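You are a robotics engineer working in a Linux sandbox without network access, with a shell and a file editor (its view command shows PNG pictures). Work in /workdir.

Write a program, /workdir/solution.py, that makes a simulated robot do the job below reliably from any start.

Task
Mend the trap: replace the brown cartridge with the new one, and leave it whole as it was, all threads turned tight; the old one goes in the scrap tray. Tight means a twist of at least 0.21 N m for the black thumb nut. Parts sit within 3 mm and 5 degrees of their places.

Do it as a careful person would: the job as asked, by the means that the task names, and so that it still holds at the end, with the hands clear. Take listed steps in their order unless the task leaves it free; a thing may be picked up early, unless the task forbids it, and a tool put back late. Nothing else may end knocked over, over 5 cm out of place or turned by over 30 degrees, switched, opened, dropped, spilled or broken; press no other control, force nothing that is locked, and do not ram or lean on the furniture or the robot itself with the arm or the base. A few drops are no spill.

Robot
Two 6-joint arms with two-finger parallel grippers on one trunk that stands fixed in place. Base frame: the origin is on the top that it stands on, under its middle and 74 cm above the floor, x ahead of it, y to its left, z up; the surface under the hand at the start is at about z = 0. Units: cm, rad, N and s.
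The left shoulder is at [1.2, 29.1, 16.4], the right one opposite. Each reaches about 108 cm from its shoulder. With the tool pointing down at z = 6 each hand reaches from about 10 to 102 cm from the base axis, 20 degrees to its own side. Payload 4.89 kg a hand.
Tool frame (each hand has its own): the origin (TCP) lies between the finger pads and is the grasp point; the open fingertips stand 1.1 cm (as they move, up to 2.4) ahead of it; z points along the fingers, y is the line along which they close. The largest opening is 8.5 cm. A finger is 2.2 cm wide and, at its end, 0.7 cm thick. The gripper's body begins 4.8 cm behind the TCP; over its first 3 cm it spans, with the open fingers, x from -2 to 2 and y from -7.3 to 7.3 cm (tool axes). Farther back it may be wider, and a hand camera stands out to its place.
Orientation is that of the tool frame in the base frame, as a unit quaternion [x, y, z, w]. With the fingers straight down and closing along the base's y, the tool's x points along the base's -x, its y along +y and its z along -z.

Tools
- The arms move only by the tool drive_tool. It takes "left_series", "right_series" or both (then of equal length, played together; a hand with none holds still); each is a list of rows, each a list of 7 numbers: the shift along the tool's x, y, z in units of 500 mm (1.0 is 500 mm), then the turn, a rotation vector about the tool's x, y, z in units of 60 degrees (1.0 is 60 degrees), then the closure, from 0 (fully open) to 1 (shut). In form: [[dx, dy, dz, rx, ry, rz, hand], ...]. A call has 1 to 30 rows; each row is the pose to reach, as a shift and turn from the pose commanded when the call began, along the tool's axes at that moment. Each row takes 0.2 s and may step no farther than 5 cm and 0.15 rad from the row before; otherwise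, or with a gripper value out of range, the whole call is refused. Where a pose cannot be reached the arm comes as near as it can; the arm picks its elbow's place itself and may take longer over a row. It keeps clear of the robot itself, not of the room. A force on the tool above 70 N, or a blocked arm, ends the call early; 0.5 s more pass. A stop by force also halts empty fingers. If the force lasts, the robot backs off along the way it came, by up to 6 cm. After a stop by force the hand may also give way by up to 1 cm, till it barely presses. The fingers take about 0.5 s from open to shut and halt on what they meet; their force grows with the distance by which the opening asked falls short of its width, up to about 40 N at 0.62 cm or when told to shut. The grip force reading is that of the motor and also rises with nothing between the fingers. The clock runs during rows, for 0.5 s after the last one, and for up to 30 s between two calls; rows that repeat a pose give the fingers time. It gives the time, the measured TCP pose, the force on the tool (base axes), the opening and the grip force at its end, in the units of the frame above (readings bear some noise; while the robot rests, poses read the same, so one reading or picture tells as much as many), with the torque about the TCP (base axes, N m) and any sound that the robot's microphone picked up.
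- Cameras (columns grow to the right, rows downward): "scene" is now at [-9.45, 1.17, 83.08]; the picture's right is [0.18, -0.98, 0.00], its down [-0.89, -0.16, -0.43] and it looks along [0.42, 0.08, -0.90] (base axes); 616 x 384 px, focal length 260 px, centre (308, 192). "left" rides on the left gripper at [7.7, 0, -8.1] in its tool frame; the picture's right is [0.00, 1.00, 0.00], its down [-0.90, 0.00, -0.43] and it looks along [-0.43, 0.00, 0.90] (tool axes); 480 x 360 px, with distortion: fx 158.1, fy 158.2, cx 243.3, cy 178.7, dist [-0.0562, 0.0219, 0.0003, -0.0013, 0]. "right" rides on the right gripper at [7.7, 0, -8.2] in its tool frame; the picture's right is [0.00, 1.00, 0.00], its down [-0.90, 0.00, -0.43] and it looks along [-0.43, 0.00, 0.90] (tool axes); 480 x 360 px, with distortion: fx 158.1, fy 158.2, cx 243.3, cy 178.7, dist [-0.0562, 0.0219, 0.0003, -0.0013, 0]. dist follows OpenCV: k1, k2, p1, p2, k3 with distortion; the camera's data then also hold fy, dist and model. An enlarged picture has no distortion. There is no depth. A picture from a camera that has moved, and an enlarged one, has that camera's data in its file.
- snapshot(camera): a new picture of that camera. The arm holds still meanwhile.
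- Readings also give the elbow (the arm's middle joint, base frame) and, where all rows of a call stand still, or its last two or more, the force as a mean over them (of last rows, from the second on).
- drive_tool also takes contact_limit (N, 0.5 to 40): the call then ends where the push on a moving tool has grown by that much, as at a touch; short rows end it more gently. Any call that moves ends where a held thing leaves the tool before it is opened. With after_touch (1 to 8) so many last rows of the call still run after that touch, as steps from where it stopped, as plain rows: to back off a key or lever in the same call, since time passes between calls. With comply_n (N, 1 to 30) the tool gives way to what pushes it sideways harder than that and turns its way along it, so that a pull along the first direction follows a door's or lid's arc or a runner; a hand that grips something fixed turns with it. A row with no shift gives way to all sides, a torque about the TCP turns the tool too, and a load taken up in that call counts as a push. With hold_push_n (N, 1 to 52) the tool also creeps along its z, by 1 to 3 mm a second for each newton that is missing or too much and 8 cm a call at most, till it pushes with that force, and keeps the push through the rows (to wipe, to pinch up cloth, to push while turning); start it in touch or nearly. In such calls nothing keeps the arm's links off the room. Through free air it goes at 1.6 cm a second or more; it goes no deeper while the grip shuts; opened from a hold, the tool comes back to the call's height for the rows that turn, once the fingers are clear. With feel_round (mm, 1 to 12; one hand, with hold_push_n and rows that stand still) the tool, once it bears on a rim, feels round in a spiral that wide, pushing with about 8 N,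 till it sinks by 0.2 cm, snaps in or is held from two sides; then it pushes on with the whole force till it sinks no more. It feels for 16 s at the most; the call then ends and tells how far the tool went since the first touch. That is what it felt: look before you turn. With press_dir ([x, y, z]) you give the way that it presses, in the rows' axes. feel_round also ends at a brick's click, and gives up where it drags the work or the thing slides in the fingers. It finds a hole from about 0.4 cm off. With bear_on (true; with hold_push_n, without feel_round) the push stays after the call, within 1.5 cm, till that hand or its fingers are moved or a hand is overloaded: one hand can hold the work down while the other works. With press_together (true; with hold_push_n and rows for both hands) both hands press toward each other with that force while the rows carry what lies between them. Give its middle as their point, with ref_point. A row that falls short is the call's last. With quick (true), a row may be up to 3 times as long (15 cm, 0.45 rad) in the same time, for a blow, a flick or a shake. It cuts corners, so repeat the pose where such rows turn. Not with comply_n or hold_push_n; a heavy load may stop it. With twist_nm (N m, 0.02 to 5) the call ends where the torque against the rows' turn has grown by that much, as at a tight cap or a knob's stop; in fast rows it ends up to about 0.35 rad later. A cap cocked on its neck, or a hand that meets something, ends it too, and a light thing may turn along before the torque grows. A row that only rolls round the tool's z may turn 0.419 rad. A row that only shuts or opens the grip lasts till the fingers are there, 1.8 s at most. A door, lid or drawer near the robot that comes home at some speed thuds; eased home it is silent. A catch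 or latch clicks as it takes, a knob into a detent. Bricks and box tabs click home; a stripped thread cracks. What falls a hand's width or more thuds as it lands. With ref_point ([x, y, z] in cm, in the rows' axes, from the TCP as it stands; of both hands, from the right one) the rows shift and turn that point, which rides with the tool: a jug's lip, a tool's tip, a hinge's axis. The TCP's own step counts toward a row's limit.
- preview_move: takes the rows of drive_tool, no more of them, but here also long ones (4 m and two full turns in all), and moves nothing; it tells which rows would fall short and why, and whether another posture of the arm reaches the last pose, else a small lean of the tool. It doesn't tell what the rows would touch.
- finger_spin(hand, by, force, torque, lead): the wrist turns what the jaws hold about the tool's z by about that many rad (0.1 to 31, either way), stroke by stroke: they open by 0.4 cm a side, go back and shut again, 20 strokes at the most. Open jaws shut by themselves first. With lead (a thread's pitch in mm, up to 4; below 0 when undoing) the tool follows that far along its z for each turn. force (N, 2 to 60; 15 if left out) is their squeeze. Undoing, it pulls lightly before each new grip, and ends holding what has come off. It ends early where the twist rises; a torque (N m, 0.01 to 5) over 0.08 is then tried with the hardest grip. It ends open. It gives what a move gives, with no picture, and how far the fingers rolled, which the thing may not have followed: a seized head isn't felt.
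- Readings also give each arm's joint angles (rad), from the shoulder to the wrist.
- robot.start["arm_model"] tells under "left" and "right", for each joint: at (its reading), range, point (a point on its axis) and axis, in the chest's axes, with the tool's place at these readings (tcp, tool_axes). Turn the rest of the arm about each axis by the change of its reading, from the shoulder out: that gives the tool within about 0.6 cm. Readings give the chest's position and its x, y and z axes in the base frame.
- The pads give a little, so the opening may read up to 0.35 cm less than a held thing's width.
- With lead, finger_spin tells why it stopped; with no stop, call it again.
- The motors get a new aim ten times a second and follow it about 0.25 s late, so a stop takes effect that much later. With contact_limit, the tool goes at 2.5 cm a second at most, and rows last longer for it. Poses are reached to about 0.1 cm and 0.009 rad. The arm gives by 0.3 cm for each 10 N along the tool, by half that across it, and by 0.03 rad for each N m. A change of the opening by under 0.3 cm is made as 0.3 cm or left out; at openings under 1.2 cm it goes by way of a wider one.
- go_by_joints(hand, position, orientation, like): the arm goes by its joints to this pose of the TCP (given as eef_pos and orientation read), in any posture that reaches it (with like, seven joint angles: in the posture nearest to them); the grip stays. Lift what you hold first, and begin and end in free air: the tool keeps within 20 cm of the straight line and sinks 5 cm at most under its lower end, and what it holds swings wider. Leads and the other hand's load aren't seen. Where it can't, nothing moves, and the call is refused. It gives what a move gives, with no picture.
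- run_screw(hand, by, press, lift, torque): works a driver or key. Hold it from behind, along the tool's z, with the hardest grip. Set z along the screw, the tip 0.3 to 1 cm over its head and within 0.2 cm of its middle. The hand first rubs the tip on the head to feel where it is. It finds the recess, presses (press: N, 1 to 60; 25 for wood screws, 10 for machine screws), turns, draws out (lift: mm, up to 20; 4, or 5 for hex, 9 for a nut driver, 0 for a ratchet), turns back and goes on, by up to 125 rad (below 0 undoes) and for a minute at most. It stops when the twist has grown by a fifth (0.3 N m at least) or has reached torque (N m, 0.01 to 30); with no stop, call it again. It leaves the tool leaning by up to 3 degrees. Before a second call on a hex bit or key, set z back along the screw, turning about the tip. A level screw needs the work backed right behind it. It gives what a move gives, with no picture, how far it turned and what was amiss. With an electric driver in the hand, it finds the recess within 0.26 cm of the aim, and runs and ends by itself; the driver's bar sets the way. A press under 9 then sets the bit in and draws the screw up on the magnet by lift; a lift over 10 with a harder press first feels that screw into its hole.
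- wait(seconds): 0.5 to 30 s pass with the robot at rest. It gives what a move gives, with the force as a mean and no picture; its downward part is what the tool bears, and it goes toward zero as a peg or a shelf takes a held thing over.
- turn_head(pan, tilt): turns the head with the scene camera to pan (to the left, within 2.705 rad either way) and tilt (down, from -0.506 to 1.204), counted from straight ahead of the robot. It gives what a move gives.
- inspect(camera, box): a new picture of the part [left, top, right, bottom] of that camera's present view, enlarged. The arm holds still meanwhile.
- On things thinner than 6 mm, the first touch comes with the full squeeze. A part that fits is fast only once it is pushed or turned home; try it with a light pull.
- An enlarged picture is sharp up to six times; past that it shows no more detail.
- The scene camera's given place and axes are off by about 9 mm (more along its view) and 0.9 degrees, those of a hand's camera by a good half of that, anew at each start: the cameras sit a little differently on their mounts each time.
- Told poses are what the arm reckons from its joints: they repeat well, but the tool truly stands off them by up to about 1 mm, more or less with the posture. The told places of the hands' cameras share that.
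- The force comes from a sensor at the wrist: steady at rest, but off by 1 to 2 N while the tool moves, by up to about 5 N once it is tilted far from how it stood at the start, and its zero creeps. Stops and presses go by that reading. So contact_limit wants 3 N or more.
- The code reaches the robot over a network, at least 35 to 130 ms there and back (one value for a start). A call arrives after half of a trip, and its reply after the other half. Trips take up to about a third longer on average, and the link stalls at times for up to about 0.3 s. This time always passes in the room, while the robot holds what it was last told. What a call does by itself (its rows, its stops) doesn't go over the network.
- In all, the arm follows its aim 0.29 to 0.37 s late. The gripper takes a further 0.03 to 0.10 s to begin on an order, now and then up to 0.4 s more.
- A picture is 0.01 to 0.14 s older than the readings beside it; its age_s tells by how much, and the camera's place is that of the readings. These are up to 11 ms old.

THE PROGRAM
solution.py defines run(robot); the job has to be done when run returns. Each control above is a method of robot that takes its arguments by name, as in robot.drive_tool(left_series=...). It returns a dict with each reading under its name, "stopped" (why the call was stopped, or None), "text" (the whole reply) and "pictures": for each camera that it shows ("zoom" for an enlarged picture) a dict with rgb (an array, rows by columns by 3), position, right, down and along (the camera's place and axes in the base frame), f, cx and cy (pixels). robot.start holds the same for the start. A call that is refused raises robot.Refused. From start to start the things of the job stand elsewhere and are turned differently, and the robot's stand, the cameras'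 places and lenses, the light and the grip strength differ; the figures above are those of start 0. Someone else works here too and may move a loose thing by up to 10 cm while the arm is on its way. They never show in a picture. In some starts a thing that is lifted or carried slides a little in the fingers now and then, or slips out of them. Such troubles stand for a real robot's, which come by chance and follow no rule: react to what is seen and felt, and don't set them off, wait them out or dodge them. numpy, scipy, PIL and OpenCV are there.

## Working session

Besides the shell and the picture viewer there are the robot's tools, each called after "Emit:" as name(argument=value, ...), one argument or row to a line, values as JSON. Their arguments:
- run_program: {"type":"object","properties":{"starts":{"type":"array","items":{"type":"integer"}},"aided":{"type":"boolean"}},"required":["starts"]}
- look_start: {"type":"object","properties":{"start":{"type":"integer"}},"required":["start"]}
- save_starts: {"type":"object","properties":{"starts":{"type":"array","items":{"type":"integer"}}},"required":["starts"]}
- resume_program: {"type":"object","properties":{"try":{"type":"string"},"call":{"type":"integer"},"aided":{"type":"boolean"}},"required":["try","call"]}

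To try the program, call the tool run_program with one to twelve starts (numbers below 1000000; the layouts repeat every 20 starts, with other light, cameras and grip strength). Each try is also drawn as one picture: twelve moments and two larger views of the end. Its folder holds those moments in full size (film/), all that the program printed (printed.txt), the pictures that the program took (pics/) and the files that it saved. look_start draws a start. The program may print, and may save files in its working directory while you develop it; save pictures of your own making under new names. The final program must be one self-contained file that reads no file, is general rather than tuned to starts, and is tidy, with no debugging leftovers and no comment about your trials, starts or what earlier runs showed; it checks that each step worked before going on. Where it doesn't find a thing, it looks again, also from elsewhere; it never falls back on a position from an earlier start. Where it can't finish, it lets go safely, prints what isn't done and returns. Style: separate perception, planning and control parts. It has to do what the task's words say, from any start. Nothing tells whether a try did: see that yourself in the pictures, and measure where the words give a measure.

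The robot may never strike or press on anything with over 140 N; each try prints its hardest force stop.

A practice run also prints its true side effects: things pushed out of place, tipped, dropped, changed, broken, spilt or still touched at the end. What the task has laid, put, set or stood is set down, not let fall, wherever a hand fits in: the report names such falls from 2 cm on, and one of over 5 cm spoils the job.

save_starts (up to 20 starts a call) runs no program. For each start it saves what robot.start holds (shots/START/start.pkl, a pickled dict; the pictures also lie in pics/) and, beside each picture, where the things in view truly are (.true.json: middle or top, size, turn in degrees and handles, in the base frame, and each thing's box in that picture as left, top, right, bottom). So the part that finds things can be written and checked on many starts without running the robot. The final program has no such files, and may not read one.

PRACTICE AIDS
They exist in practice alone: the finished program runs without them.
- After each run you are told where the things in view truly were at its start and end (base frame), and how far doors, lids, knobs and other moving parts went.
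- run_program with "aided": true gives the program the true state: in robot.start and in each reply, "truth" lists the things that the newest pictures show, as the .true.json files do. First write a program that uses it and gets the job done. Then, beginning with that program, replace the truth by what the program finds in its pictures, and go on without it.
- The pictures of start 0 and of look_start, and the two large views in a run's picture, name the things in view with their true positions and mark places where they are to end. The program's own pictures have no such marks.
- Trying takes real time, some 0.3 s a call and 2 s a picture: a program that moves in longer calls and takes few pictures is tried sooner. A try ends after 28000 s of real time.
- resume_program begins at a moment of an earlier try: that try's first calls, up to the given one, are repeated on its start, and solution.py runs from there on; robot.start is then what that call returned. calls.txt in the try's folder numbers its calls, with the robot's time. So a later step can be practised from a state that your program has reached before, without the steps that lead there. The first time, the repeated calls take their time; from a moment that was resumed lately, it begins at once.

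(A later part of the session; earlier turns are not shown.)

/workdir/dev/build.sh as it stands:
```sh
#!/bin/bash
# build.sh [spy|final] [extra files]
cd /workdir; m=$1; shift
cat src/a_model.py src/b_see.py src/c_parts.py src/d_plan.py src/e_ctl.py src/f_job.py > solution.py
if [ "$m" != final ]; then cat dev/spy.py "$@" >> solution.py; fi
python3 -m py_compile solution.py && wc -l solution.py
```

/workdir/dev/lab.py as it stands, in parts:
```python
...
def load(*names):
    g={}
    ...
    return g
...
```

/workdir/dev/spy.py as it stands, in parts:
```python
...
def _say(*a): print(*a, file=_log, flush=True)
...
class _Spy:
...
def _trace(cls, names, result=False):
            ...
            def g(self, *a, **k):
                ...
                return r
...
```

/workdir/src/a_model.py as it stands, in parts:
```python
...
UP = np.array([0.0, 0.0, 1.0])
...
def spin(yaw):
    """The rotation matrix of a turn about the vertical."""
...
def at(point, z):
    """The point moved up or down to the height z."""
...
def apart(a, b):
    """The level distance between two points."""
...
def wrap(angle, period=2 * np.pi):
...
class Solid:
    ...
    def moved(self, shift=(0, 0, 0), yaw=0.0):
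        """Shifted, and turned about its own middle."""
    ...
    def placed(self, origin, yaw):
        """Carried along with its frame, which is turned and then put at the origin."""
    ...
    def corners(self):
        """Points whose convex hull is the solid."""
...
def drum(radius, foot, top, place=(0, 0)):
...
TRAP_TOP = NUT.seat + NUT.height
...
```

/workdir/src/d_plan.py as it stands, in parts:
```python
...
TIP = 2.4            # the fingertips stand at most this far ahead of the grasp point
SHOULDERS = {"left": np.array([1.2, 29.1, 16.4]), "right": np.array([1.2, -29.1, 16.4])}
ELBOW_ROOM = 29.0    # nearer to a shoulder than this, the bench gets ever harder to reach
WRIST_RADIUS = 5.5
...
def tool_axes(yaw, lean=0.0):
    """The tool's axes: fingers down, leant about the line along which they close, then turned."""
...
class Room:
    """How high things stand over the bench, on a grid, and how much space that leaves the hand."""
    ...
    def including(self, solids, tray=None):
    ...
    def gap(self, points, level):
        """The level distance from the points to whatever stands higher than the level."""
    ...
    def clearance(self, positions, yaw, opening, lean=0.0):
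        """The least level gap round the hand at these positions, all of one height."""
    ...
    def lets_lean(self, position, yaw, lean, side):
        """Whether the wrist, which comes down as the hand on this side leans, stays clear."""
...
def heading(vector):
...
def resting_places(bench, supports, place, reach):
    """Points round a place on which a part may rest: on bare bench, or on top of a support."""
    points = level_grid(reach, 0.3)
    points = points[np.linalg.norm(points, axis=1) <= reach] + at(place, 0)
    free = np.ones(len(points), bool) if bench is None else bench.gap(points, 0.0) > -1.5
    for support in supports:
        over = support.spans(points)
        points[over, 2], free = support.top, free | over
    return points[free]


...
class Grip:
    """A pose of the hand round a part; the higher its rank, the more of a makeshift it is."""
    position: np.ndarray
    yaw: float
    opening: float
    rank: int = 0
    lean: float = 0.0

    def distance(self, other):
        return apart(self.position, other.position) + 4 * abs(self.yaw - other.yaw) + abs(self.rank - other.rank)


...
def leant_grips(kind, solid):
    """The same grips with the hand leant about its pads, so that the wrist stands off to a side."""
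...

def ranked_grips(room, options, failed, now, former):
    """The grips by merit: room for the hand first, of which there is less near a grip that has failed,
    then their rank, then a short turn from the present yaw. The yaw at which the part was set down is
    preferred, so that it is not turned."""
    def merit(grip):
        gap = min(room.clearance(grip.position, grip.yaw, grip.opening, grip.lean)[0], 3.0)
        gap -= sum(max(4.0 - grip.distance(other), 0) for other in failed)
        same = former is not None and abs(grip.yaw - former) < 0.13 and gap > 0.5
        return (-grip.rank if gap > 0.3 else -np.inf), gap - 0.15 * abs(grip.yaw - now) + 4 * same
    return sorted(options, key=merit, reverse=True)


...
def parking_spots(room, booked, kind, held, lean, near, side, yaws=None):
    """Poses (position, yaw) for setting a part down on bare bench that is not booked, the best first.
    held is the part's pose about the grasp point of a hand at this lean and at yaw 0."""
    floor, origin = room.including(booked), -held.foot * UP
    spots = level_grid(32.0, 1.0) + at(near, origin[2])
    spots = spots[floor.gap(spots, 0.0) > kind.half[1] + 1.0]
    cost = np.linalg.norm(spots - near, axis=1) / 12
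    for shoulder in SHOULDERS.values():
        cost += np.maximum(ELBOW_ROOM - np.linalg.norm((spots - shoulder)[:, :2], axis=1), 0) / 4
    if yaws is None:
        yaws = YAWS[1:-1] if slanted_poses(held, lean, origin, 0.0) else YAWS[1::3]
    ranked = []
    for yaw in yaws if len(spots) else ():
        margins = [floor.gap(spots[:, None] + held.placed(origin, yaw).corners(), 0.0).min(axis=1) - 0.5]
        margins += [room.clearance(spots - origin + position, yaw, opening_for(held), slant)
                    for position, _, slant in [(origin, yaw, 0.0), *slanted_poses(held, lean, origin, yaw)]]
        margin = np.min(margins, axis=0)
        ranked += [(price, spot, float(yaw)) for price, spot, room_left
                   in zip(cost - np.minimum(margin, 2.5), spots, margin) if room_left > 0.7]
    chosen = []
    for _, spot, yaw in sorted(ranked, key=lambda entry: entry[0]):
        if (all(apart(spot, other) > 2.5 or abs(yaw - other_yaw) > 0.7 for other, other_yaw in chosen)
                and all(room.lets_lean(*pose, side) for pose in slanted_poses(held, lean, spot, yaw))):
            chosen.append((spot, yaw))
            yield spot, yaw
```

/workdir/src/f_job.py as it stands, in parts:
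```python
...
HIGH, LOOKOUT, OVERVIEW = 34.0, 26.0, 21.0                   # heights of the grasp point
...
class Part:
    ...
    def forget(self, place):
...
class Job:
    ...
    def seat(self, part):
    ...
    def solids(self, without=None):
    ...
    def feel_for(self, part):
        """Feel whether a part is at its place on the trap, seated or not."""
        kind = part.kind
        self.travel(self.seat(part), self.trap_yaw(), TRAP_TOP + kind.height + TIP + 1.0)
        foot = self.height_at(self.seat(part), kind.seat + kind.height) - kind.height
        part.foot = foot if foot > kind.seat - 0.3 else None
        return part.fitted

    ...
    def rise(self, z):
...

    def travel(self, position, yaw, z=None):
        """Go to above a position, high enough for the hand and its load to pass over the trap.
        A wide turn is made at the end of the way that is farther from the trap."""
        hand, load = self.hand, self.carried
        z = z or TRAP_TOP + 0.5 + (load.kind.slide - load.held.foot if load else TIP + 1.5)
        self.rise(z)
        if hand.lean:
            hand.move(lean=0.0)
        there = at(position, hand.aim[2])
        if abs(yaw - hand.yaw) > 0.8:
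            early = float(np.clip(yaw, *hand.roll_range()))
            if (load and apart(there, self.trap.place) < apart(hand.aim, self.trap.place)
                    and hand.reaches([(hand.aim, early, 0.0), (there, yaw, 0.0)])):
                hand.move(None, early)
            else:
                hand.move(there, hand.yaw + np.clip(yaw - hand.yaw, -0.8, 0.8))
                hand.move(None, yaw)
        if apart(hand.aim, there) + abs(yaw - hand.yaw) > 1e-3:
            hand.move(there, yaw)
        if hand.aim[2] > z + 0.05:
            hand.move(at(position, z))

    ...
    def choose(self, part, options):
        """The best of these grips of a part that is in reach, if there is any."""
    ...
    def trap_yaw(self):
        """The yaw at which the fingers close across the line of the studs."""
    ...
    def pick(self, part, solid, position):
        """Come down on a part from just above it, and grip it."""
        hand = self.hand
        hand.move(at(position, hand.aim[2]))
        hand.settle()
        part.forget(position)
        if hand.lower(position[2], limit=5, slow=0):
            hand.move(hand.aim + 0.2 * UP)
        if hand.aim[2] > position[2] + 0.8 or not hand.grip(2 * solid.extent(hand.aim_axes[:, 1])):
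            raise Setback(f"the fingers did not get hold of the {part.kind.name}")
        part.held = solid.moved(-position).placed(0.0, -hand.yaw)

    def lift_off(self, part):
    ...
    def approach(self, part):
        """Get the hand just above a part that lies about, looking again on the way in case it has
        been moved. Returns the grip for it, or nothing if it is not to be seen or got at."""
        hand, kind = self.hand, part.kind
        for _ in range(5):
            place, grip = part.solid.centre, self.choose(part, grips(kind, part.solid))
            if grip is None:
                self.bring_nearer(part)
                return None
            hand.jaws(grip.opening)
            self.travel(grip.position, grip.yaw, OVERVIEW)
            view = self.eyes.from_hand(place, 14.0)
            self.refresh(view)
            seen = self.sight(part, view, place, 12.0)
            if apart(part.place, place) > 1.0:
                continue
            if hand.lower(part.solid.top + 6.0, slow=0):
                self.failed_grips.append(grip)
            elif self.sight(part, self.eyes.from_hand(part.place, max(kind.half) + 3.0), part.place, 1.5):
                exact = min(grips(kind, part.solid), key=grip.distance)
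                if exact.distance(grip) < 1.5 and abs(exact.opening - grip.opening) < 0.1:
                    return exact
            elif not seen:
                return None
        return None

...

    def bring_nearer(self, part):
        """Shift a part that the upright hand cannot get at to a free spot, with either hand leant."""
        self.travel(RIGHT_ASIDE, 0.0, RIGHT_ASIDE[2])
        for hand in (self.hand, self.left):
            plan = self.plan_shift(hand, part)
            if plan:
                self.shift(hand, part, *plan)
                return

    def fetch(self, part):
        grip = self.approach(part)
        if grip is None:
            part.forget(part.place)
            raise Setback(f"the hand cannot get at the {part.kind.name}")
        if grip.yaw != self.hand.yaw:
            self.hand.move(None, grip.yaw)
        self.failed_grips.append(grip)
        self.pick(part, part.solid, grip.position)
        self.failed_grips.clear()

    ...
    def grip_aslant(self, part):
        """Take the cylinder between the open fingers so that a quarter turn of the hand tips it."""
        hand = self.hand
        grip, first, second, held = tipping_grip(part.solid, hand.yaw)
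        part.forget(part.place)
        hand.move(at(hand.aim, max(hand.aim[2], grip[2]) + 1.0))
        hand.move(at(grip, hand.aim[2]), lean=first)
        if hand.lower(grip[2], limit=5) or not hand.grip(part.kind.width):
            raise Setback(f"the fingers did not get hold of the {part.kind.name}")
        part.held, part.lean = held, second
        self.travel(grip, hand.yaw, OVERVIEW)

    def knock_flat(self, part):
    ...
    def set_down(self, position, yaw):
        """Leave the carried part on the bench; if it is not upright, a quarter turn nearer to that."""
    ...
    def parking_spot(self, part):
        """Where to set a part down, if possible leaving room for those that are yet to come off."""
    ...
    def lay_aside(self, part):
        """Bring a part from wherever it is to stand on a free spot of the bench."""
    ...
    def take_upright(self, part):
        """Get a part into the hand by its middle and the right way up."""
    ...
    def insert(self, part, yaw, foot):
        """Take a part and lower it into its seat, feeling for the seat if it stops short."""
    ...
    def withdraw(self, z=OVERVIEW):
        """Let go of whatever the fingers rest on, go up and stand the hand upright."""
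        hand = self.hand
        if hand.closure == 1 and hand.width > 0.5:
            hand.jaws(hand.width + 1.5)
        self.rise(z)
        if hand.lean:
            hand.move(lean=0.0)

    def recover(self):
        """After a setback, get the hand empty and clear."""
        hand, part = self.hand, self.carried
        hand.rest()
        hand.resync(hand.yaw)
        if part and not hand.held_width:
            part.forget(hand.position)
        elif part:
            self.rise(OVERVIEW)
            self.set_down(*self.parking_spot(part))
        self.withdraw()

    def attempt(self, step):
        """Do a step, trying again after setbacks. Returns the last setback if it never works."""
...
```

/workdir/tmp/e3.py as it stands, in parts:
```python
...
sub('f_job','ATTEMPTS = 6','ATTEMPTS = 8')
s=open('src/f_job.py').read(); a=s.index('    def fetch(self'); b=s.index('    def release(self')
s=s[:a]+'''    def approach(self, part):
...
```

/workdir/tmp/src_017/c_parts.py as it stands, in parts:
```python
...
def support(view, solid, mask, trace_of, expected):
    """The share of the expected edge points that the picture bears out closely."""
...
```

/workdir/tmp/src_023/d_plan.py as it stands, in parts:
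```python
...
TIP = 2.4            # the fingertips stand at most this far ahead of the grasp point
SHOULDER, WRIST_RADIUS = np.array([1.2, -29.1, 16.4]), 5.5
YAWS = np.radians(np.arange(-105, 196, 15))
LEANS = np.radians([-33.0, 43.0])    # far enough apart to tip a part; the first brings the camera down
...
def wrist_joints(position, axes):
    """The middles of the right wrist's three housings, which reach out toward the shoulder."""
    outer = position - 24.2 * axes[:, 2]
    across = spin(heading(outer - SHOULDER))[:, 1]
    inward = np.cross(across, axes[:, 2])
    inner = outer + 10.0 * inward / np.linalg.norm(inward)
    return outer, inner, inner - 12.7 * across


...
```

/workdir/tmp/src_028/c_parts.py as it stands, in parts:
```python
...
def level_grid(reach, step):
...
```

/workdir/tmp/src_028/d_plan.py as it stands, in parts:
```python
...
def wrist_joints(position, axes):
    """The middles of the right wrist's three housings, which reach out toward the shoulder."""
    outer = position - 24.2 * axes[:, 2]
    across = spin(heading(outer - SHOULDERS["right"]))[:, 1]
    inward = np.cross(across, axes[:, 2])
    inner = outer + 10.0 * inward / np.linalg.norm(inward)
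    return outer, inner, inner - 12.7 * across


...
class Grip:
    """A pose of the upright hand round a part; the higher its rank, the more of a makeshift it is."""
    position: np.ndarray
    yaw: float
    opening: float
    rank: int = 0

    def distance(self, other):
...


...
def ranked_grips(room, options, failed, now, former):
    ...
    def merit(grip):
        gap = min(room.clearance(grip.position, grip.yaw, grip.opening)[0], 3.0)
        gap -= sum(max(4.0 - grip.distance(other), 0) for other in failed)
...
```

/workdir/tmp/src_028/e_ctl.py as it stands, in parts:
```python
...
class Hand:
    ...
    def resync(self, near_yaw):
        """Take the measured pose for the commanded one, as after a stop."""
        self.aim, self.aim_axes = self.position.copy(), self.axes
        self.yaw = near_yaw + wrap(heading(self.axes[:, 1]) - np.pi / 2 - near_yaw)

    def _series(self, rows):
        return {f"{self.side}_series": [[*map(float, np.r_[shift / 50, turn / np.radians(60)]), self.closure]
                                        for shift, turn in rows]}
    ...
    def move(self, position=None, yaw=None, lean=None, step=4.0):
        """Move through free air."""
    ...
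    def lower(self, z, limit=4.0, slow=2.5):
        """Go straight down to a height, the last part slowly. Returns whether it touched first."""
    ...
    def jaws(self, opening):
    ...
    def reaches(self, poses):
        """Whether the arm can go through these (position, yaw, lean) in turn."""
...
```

View /workdir/tmp/a.png

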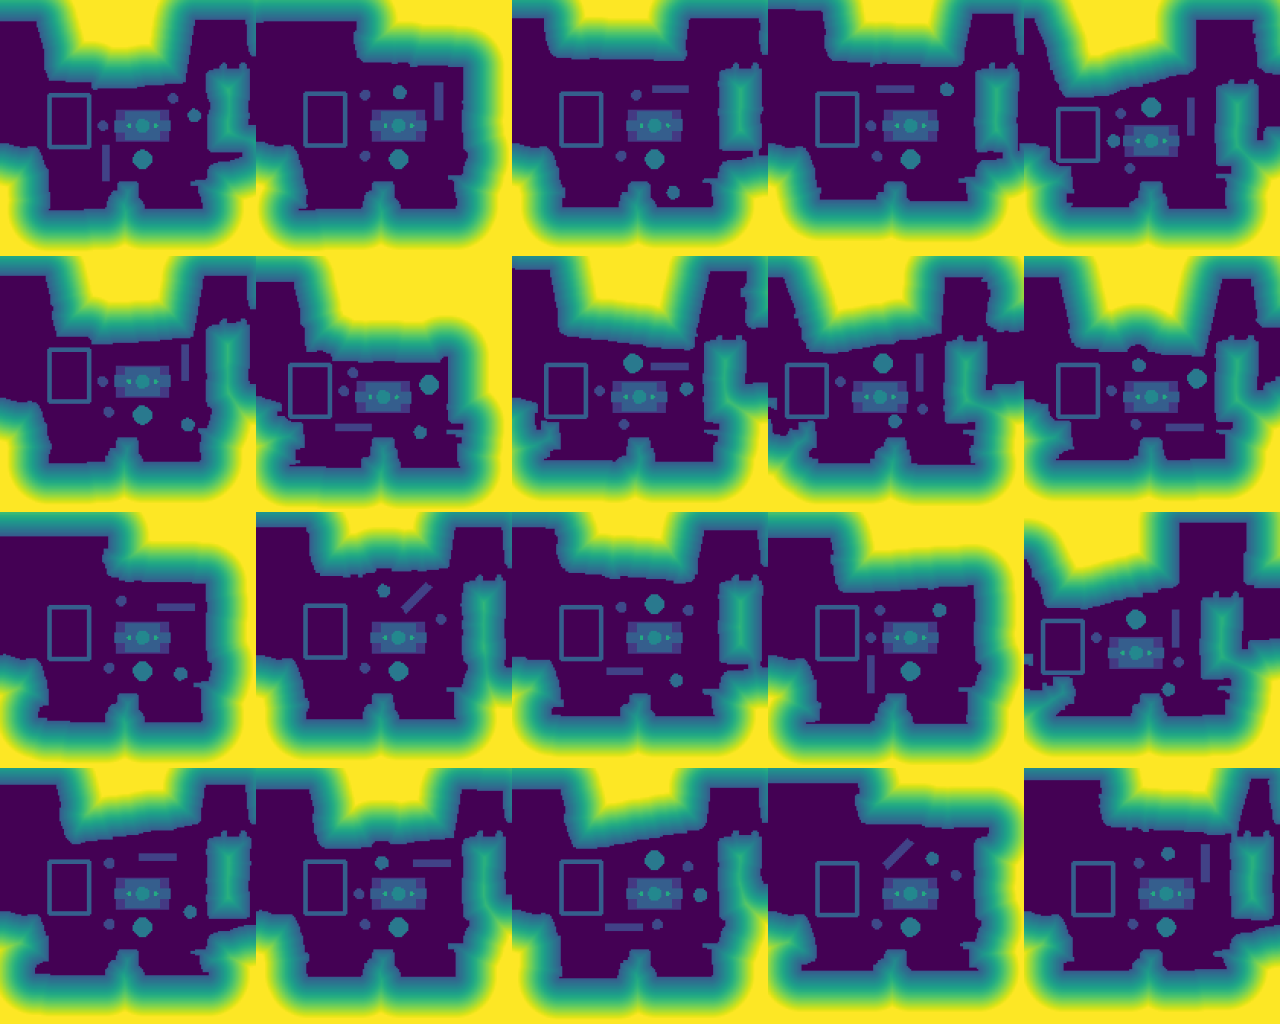

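```bash
cd /workdir; python3 - <<'E'
import sys,re; sys.path.insert(0,'dev'); from sub import sub
import shutil
shutil.copy('tmp/src_028/d_plan.py','src/d_plan.py'); shutil.copy('tmp/src_028/f_job.py','src/f_job.py')
sub('d_plan','''SHOULDER, WRIST_RADIUS = np.array([1.2, -29.1, 16.4]), 5.5
''','''LEFT_SHOULDER, RIGHT_SHOULDER = np.array([1.2, 29.1, 16.4]), np.array([1.2, -29.1, 16.4])
ELBOW_ROOM = 29.0    # nearer to a shoulder than this, the bench gets ever harder to reach
TRUNK_RADIUS, TRUNK_SHADE = 5.0, 10.0    # of its foot, and of the bench that it hides from the head
WRIST_RADIUS = 5.5
''')
sub('d_plan','heading(outer - SHOULDER)','heading(outer - RIGHT_SHOULDER)')
sub('d_plan','''    cost = np.linalg.norm(spots - near, axis=1) / 12
''','''    cost = np.linalg.norm(spots - near, axis=1) / 12
    for shoulder in (LEFT_SHOULDER, RIGHT_SHOULDER):
        cost += np.maximum(ELBOW_ROOM - np.linalg.norm((spots - shoulder)[:, :2], axis=1), 0) / 4
''')
sub('d_plan','''    """A pose of the upright hand round a part; the higher its rank, the more of a makeshift it is."""
    position: np.ndarray
    yaw: float
    opening: float
    rank: int = 0
''','''    """A pose of the hand round a part; the higher its rank, the more of a makeshift it is."""
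    position: np.ndarray
    yaw: float
    opening: float
    rank: int = 0
    lean: float = 0.0
''')
sub('d_plan','''def ranked_grips(room, options''','''def leant_grips(room, kind, solid):
    """The same grips with the hand leant about its pads, as far as there is room for the wrist."""
    options = [replace(grip, position=grip.position - 1.1 * UP - 1.5 * tool_axes(grip.yaw, lean)[:, 2], lean=lean)
               for grip in grips(kind, solid) for lean in (-0.5, 0.5)]
    return [grip for grip in options if room.lets_lean(grip.position, grip.yaw, grip.lean)]


def ranked_grips(room, options''')
sub('d_plan','room.clearance(grip.position, grip.yaw, grip.opening)[0], 3.0)','room.clearance(grip.position, grip.yaw, grip.opening, grip.lean)[0], 3.0)')
sub('d_plan','''    """Points round a place on which a part may rest: on bare bench, or on top of a support."""
    points = level_grid(reach, 0.3)
    points = points[np.linalg.norm(points, axis=1) <= reach] + at(place, 0)
    free = np.ones(len(points), bool) if bench is None else bench.gap(points, 0.0) > -1.5
''','''    """Points round a place on which a part may rest: on bare bench, in the trunk's shade, or on a support."""
    points = level_grid(reach, 0.3)
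    points = points[np.linalg.norm(points, axis=1) <= reach] + at(place, 0)
    from_trunk = np.linalg.norm(points, axis=1)
    free = from_trunk > TRUNK_RADIUS
    if bench is not None:
        free &= (bench.gap(points, 0.0) > -1.5) | (from_trunk < TRUNK_SHADE)
''')
sub('e_ctl','''        self.yaw = near_yaw + wrap(heading(self.axes[:, 1]) - np.pi / 2 - near_yaw)
''','''        self.yaw = near_yaw + wrap(heading(self.axes[:, 1]) - np.pi / 2 - near_yaw)
        lean = np.arcsin(-self.axes[:, 2] @ spin(self.yaw)[:, 0])
        self.lean = float(lean) if abs(lean) > 0.05 else 0.0
''')
sub('f_job','''    def travel(self, position, yaw, z=None):''','''    def straighten(self, z):
        """Go up and stand the hand upright; where it cannot stand so, over the trap."""
        hand = self.hand
        self.rise(z)
        if hand.lean:
            if not hand.reaches([(hand.aim, hand.yaw, 0.0)]):
                hand.move(at(self.trap.place, hand.aim[2]))
            hand.move(lean=0.0)

    def travel(self, position, yaw, z=None):''')
sub('f_job','''        self.rise(z)
        if hand.lean:
            hand.move(lean=0.0)
        there =''','''        self.straighten(z)
        there =''')
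sub('f_job','''            hand.jaws(hand.width + 1.5)
        self.rise(z)
        if hand.lean:
            hand.move(lean=0.0)
''','''            hand.jaws(hand.width + 1.5)
        self.straighten(z)
''')
sub('f_job','''            self.rise(OVERVIEW)
            self.set_down''','''            self.straighten(OVERVIEW)
            self.set_down''')
sub('f_job','''        self.travel(grip, hand.yaw, OVERVIEW)
''','''        self.straighten(OVERVIEW)
''')
sub('f_job','''            if grip is None:
                return None
            hand.jaws(grip.opening)
''','''            if grip is None:
                if self.bring_nearer(part):
                    continue
                return None
            hand.jaws(grip.opening)
''')
sub('f_job','''    def fetch(self, part):
''','''    def bring_nearer(self, part):
        """Shift a part that the upright hand cannot get at to a free spot. Returns whether a leant grip does."""
        hand, room = self.hand, self.room(part)
        self.travel(self.trap.place, self.easy_yaw, OVERVIEW)
        for grip in ranked_grips(room, leant_grips(room, part.kind, part.solid), self.failed_grips, hand.yaw, None):
            way = [hand.aim, *np.linspace(at(grip.position, OVERVIEW), grip.position, 5)]
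            if hand.reaches([(way[0], grip.yaw, 0.0)] + [(stop, grip.yaw, grip.lean) for stop in way]):
                hand.jaws(grip.opening)
                hand.move(None, grip.yaw)
                hand.move(lean=grip.lean)
                self.failed_grips.append(grip)
                self.pick(part, part.solid, grip.position)
                self.straighten(OVERVIEW)
                self.set_down(*self.parking_spot(part))
                return True
        return False

    def fetch(self, part):
''')
sub('f_job','''        part.held = solid.moved(-position).placed(0.0, -hand.yaw)
''','''        part.held, part.lean = solid.moved(-position).placed(0.0, -hand.yaw), hand.lean
''')
sub('f_job','''        kind = part.kind
        self.travel(self.seat(part), self.trap_yaw(), TRAP_TOP''','''        kind = part.kind
        if any(other.fitted and other.side == part.side and other.kind.seat >= kind.seat for other in self.parts):
            return False
        self.travel(self.seat(part), self.trap_yaw(), TRAP_TOP''')
E
grep -n "lean" src/f_job.py src/e_ctl.py | cut -c1-170
```

```text
src/f_job.py:24:    lean: float = 0.0           # the hand's lean at which it has that pose
src/f_job.py:40:        self.place, self.lean, self.threaded = place, 0.0, False
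src/f_job.py:214:        if hand.lean:
src/f_job.py:215:            hand.move(lean=0.0)
src/f_job.py:232:        to some leant poses and up from them."""
src/f_job.py:239:        for point, _, lean in slanted:
src/f_job.py:240:            poses += [(point, yaw, lean / 2)] + [(at(point, z), yaw, lean) for z in np.linspace(point[2], top, 4)]
src/f_job.py:335:        self.travel(position, yaw, OVERVIEW if part.lean else None)
src/f_job.py:336:        if part.lean:
src/f_job.py:337:            hand.move(lean=part.lean)
src/f_job.py:343:        solid, yaw = part.held.placed(at(hand.aim, position[2]), hand.yaw), None if part.lean else hand.yaw
src/f_job.py:353:        hand.move(at(grip, hand.aim[2]), lean=first)
src/f_job.py:356:        part.held, part.lean = held, second
src/f_job.py:371:        tip = to_be_tipped(part.held) and not part.lean
src/f_job.py:378:        self.withdraw(OVERVIEW if self.hand.lean else part.solid.top + TIP + 2)
src/f_job.py:383:        spots = islice(parking_spots(room, booked, part.kind, held, part.lean, self.trap.place), 120)
src/f_job.py:384:        return next((spot for spot in spots if self.can_go(*spot, 1.5, slanted_poses(held, part.lean, *spot))), None)
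src/f_job.py:654:        if hand.lean:
src/f_job.py:655:            hand.move(lean=0.0)
src/e_ctl.py:21:    """One arm and its gripper, moved to poses given by position, yaw and lean."""
src/e_ctl.py:28:        self.yaw = self.lean = 0.0
src/e_ctl.py:71:    def glide(self, position=None, yaw=None, lean=None, step=4.0, rest=1, **guards):
src/e_ctl.py:73:        start = np.r_[self.aim, self.yaw, self.lean]
src/e_ctl.py:75:                    self.yaw if yaw is None else yaw, self.lean if lean is None else lean]
src/e_ctl.py:81:            self.aim, (self.yaw, self.lean) = poses[-1][:3], poses[-1][3:]
src/e_ctl.py:82:            self.aim_axes = tool_axes(self.yaw, self.lean)
src/e_ctl.py:88:    def move(self, position=None, yaw=None, lean=None, step=4.0):
src/e_ctl.py:90:        rolling = position is None and lean is None and not self.lean
src/e_ctl.py:92:        stopped = self.roll(yaw) if rolling else self.glide(position, yaw, lean, step)
src/e_ctl.py:95:            stopped = self.glide(position, yaw, lean, step)
src/e_ctl.py:170:        """Whether the arm can go through these (position, yaw, lean) in turn."""
src/e_ctl.py:171:        start, rows = np.r_[self.aim, self.yaw, self.lean], []
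src/e_ctl.py:172:        for position, yaw, lean in poses:
src/e_ctl.py:173:            end = np.r_[position, yaw, lean]Traceback (most recent call last):
  File "<stdin>", line 4, in <module>
  File "/workdir/dev/sub.py", line 3, in sub
    s=open(f).read(); assert s.count(a)==1,(f,a,s.count(a)); open(f,'w').write(s.replace(a,b))
                             ^^^^^^^^^^^^^
AssertionError: ('/workdir/src/d_plan.py', 'SHOULDER, WRIST_RADIUS = np.array([1.2, -29.1, 16.4]), 5.5\n', 0)
```

```bash
cd /workdir; python3 - <<'E'
import sys,re; sys.path.insert(0,'dev'); from sub import sub
import shutil
shutil.copy('tmp/src_028/d_plan.py','src/d_plan.py'); shutil.copy('tmp/src_028/f_job.py','src/f_job.py')
sub('d_plan','''SHOULDERS = {"left": np.array([1.2, 29.1, 16.4]), "right": np.array([1.2, -29.1, 16.4])}
''','''LEFT_SHOULDER, RIGHT_SHOULDER = np.array([1.2, 29.1, 16.4]), np.array([1.2, -29.1, 16.4])
''')
sub('d_plan','''WRIST_RADIUS = 5.5
''','''TRUNK_RADIUS, TRUNK_SHADE = 5.0, 10.0    # of its foot, and of the bench that it hides from the head
WRIST_RADIUS = 5.5
''')
sub('d_plan','heading(outer - SHOULDERS["right"])','heading(outer - RIGHT_SHOULDER)')
sub('d_plan','in SHOULDERS.values():','in (LEFT_SHOULDER, RIGHT_SHOULDER):')
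sub('d_plan','''    """A pose of the upright hand round a part; the higher its rank, the more of a makeshift it is."""
    position: np.ndarray
    yaw: float
    opening: float
    rank: int = 0
''','''    """A pose of the hand round a part; the higher its rank, the more of a makeshift it is."""
    position: np.ndarray
    yaw: float
    opening: float
    rank: int = 0
    lean: float = 0.0
''')
sub('d_plan','''def ranked_grips(room, options''','''def leant_grips(room, kind, solid):
    """The same grips with the hand leant about its pads, as far as there is room for the wrist."""
    options = [replace(grip, position=grip.position - 1.1 * UP - 1.5 * tool_axes(grip.yaw, lean)[:, 2], lean=lean)
               for grip in grips(kind, solid) for lean in (-0.5, 0.5)]
    return [grip for grip in options if room.lets_lean(grip.position, grip.yaw, grip.lean)]


def ranked_grips(room, options''')
sub('d_plan','room.clearance(grip.position, grip.yaw, grip.opening)[0], 3.0)','room.clearance(grip.position, grip.yaw, grip.opening, grip.lean)[0], 3.0)')
sub('d_plan','''    """Points round a place on which a part may rest: on bare bench, or on top of a support."""
    points = level_grid(reach, 0.3)
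    points = points[np.linalg.norm(points, axis=1) <= reach] + at(place, 0)
    free = np.ones(len(points), bool) if bench is None else bench.gap(points, 0.0) > -1.5
''','''    """Points round a place on which a part may rest: on bare bench, in the trunk's shade, or on a support."""
    points = level_grid(reach, 0.3)
    points = points[np.linalg.norm(points, axis=1) <= reach] + at(place, 0)
    from_trunk = np.linalg.norm(points, axis=1)
    free = from_trunk > TRUNK_RADIUS
    if bench is not None:
        free &= (bench.gap(points, 0.0) > -1.5) | (from_trunk < TRUNK_SHADE)
''')
sub('e_ctl','''        self.yaw = near_yaw + wrap(heading(self.axes[:, 1]) - np.pi / 2 - near_yaw)
''','''        self.yaw = near_yaw + wrap(heading(self.axes[:, 1]) - np.pi / 2 - near_yaw)
        lean = np.arcsin(-self.axes[:, 2] @ spin(self.yaw)[:, 0])
        self.lean = float(lean) if abs(lean) > 0.05 else 0.0
''')
sub('e_ctl','''        self.yaw = self.lean = 0.0
        self.resync(self.yaw)
''','''        self.resync(0.0)
''')
sub('f_job','''    def travel(self, position, yaw, z=None):''','''    def straighten(self, z):
        """Go up and stand the hand upright; where it cannot stand so, over the trap."""
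        hand = self.hand
        self.rise(z)
        if hand.lean:
            if self.trap and not hand.reaches([(hand.aim, hand.yaw, 0.0)]):
                hand.move(at(self.trap.place, hand.aim[2]))
            hand.move(lean=0.0)

    def travel(self, position, yaw, z=None):''')
sub('f_job','''        self.rise(z)
        if hand.lean:
            hand.move(lean=0.0)
        there =''','''        self.straighten(z)
        there =''')
sub('f_job','''            hand.jaws(hand.width + 1.5)
        self.rise(z)
        if hand.lean:
            hand.move(lean=0.0)
''','''            hand.jaws(hand.width + 1.5)
        self.straighten(z)
''')
sub('f_job','''            self.rise(OVERVIEW)
            self.set_down''','''            self.straighten(OVERVIEW)
            self.set_down''')
sub('f_job','''        self.travel(grip, hand.yaw, OVERVIEW)
''','''        self.straighten(OVERVIEW)
''')
sub('f_job','''            if grip is None:
                return None
            hand.jaws(grip.opening)
''','''            if grip is None:
                if self.bring_nearer(part):
                    continue
                return None
            hand.jaws(grip.opening)
''')
sub('f_job','''    def fetch(self, part):
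''','''    def bring_nearer(self, part):
        """Shift a part that the upright hand cannot get at to a free spot. Returns whether a leant grip does."""
        hand, room = self.hand, self.room(part)
        self.travel(self.trap.place, self.easy_yaw, OVERVIEW)
        for grip in ranked_grips(room, leant_grips(room, part.kind, part.solid), self.failed_grips, hand.yaw, None):
            way = [hand.aim, *np.linspace(at(grip.position, OVERVIEW), grip.position, 5)]
            if hand.reaches([(way[0], grip.yaw, 0.0)] + [(stop, grip.yaw, grip.lean) for stop in way]):
                hand.jaws(grip.opening)
                hand.move(None, grip.yaw)
                hand.move(lean=grip.lean)
                self.failed_grips.append(grip)
                self.pick(part, part.solid, grip.position)
                self.straighten(OVERVIEW)
                self.set_down(*self.parking_spot(part))
                return True
        return False

    def fetch(self, part):
''')
sub('f_job','''        part.held = solid.moved(-position).placed(0.0, -hand.yaw)
''','''        part.held, part.lean = solid.moved(-position).placed(0.0, -hand.yaw), hand.lean
''')
sub('f_job','''        kind = part.kind
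        self.travel(self.seat(part), self.trap_yaw(), TRAP_TOP''','''        kind = part.kind
        if any(other.fitted and other.side == part.side and other.kind.seat >= kind.seat for other in self.parts):
            return False
        self.travel(self.seat(part), self.trap_yaw(), TRAP_TOP''')
E
grep -n "lean" src/f_job.py | cut -c1-170; grep -h "left_orientation\|right_orientation" -r shots/*/start.txt 2>/dev/null | head -3; python3 - <<'E'
import pickle,glob,numpy as np
for f in sorted(glob.glob('/workdir/shots/*/start.pkl'))[:20]:
    s=pickle.load(open(f,'rb')); print(f.split('/')[-2],s['left_eef_pos'],s['left_orientation'],s['right_eef_pos'],s['right_orientation'])
E
```

```text
24:    lean: float = 0.0           # the hand's lean at which it has that pose
40:        self.place, self.lean, self.threaded = place, 0.0, False
214:        if hand.lean:
217:            hand.move(lean=0.0)
241:        to some leant poses and up from them."""
248:        for point, _, lean in slanted:
249:            poses += [(point, yaw, lean / 2)] + [(at(point, z), yaw, lean) for z in np.linspace(point[2], top, 4)]
294:        part.held, part.lean = solid.moved(-position).placed(0.0, -hand.yaw), hand.lean
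333:        """Shift a part that the upright hand cannot get at to a free spot. Returns whether a leant grip does."""
336:        for grip in ranked_grips(room, leant_grips(room, part.kind, part.solid), self.failed_grips, hand.yaw, None):
338:            if hand.reaches([(way[0], grip.yaw, 0.0)] + [(stop, grip.yaw, grip.lean) for stop in way]):
341:                hand.move(lean=grip.lean)
363:        self.travel(position, yaw, OVERVIEW if part.lean else None)
364:        if part.lean:
365:            hand.move(lean=part.lean)
371:        solid, yaw = part.held.placed(at(hand.aim, position[2]), hand.yaw), None if part.lean else hand.yaw
381:        hand.move(at(grip, hand.aim[2]), lean=first)
384:        part.held, part.lean = held, second
399:        tip = to_be_tipped(part.held) and not part.lean
406:        self.withdraw(OVERVIEW if self.hand.lean else part.solid.top + TIP + 2)
411:        spots = islice(parking_spots(room, booked, part.kind, held, part.lean, self.trap.place), 120)
412:        return next((spot for spot in spots if self.can_go(*spot, 1.5, slanted_poses(held, part.lean, *spot))), None)
0 [45.65, 13.06, 40.23] [-0.001, 1.0, 0.0, -0.001] [50.44, -24.57, 33.5] [0.0, 1.0, 0.0, 0.0]
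1 [54.62, 12.88, 33.23] [0.0, 1.0, 0.0, 0.0] [62.6, -33.15, 32.4] [0.0, 1.0, 0.0, 0.0]
10 [50.85, 23.73, 32.87] [0.0, 1.0, 0.0, 0.0] [59.19, -23.22, 30.8] [0.0, 1.0, 0.0, 0.0]
11 [54.1, 50.34, 35.62] [-0.001, 1.0, 0.001, 0.0] [55.84, -5.55, 34.05] [0.0, 1.0, 0.0, 0.0]
12 [48.38, 28.33, 37.14] [0.0, 1.0, 0.0, 0.0] [54.67, -12.71, 32.29] [0.001, 1.0, 0.0, 0.0]
13 [45.48, 13.4, 41.71] [0.0, 1.0, -0.001, -0.001] [49.66, -26.05, 35.9] [0.001, 1.0, 0.0, 0.0]
14 [50.78, 23.94, 36.51] [0.0, 1.0, 0.0, -0.001] [59.55, -25.75, 31.74] [0.0, 1.0, 0.001, 0.0]
15 [59.42, 23.28, 31.68] [0.0, 1.0, -0.001, 0.001] [50.73, -24.03, 35.68] [0.001, 1.0, 0.0, 0.0]
16 [58.0, 17.56, 31.45] [0.0, 1.0, 0.0, 0.0] [51.32, -22.74, 39.61] [0.0, 1.0, 0.0, 0.0]
17 [52.46, 46.29, 36.75] [0.0, 1.0, 0.0, 0.0] [47.12, -5.66, 39.04] [0.0, 1.0, 0.002, 0.0]
18 [53.19, 17.88, 39.54] [0.0, 1.0, 0.0, 0.0] [59.94, -42.19, 38.77] [0.0, 1.0, 0.0, 0.0]
19 [52.21, 20.68, 34.84] [0.0, 1.0, 0.0, 0.001] [51.87, -21.45, 33.56] [0.0, 1.0, 0.0, 0.001]
2 [53.54, 16.97, 35.41] [-0.001, 1.0, 0.002, -0.001] [61.33, -24.53, 32.1] [0.001, 1.0, 0.003, 0.0]
3 [55.12, 10.39, 32.32] [-0.001, 1.0, 0.0, 0.0] [56.23, -35.4, 33.03] [0.0, 1.0, -0.001, 0.001]
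4 [53.81, 15.76, 34.82] [0.0, 1.0, 0.0, 0.001] [51.74, -21.72, 41.31] [0.0, 1.0, 0.0, 0.0]
5 [54.4, 13.99, 32.41] [-0.002, 1.0, 0.0, 0.001] [54.43, -28.07, 34.49] [0.0, 1.0, 0.0, 0.0]
6 [55.1, 10.54, 31.1] [-0.001, 1.0, 0.0, 0.0] [60.47, -34.31, 31.66] [0.001, 1.0, 0.0, 0.0]
7 [55.8, 36.2, 37.97] [0.001, 1.0, 0.001, 0.0] [53.44, -17.16, 38.28] [0.0, 1.0, 0.0, 0.0]
8 [53.58, 16.65, 36.93] [0.0, 1.0, 0.001, -0.001] [46.75, -31.0, 40.91] [0.0, 1.0, 0.0, 0.0]
9 [51.92, 21.2, 40.62] [0.0, 1.0, 0.0, 0.0] [52.33, -20.21, 39.67] [0.0, 1.0, 0.0, 0.0]
```

```bash
cd /workdir; cat > dev/zones.py <<'E'

_trace(Job, ['bring_nearer'], True)
_steps = Job.steps
def _zone_steps(self):
    rng = np.random.default_rng(int(abs(self.hand.position[0] * 1000)) + 1); hand = self.hand
    def plant(part):
        room = self.room(part); geo = Room(room.corner, room.heights * 0).including(self.solids(part) + [self.tray])
        self.travel(self.trap.place, self.easy_yaw, OVERVIEW)
        way = lambda g, p: [(hand.aim, g.yaw, 0.0)] + [(q, g.yaw, g.lean) for q in [hand.aim, *np.linspace(at(p, OVERVIEW), p, 5)]]
        tries = 0
        for _ in range(400):
            side = rng.choice(['left', 'right', 'trunk'], p=[0.5, 0.3, 0.2]); c = dict(left=LEFT_SHOULDER, right=RIGHT_SHOULDER, trunk=np.zeros(3))[side]
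            r, a = dict(left=((15, 19), (-1.4, -0.3)), right=((10, 16), (0.4, 1.5)), trunk=((5.5 + part.kind.half[1], 6.5 + part.kind.half[1]), (-0.5, 0.5)))[side]
            p = at(c, 0) + rng.uniform(*r) * spin(rng.uniform(*a))[:, 0]
            s = part.solid.moved(at(p - part.solid.centre, 0))
            if (room if side == 'right' else geo).gap(s.corners(), 0.0).min() < 0.7 or min(apart(q, c) for q in s.corners()) < (5.2 if side == 'trunk' else 9.8): continue
            tries += 1
            if tries > 8: return
            if side != 'trunk' and self.choose(part, grips(part.kind, s)) is not None: continue
            base = room if side == 'right' else geo.including([drum(9.0 if side == 'left' else 5.0, 0, 24, c)])
            for grip in ranked_grips(room, leant_grips(room, part.kind, part.solid), [], 0.0, None):
                spot = grip.position + s.centre - part.solid.centre
                if (grip.rank < 1 and room.clearance(grip.position, grip.yaw, grip.opening, grip.lean)[0] > 0.7 and base.clearance(spot, grip.yaw, grip.opening, grip.lean)[0] > 0.5
                        and base.lets_lean(spot, grip.yaw, grip.lean) and hand.reaches(way(grip, spot)) and hand.reaches(way(grip, grip.position))):
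                    _say('PLANT', part.kind.name, side, np.round(p, 1)); old = part.solid
                    hand.jaws(grip.opening); hand.move(None, grip.yaw); hand.move(lean=grip.lean); self.pick(part, part.solid, grip.position); self.rise(OVERVIEW)
                    hand.move(at(self.trap.place, OVERVIEW)); hand.move(at(spot, OVERVIEW)); hand.lower(spot[2] - 1); hand.jaws(grip.opening); part.forget(p); self.straighten(OVERVIEW)
                    part.solid = s.moved(at((old.centre - s.centre) * min(1, 8 / apart(s.centre, old.centre)), 0)); part.place = part.solid.centre
                    return p
    def test(part):
        self.attempt(lambda: self.lay_aside(part))
        p = plant(part)
        if p is None: print(part.kind.name[-3:], 'no plant'); return
        n = len(_setbacks)
        r = self.attempt(lambda: (self.take_upright(part), self.set_down(*self.parking_spot(part))))
        print(part.kind.name[-3:], np.round(p[:2]).tolist(), r or 'ok', len(_setbacks) - n); _say('RESULT', r)
    parts = [self.nuts[0], self.bar, self.hood, self.new]; rng.shuffle(parts)
    return _steps(self)[:6] + [('t', lambda part=part: test(part)) for part in parts]
Job.steps = _zone_steps
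E
dev/build.sh spy dev/zones.py
```

```text
2007 solution.py
```

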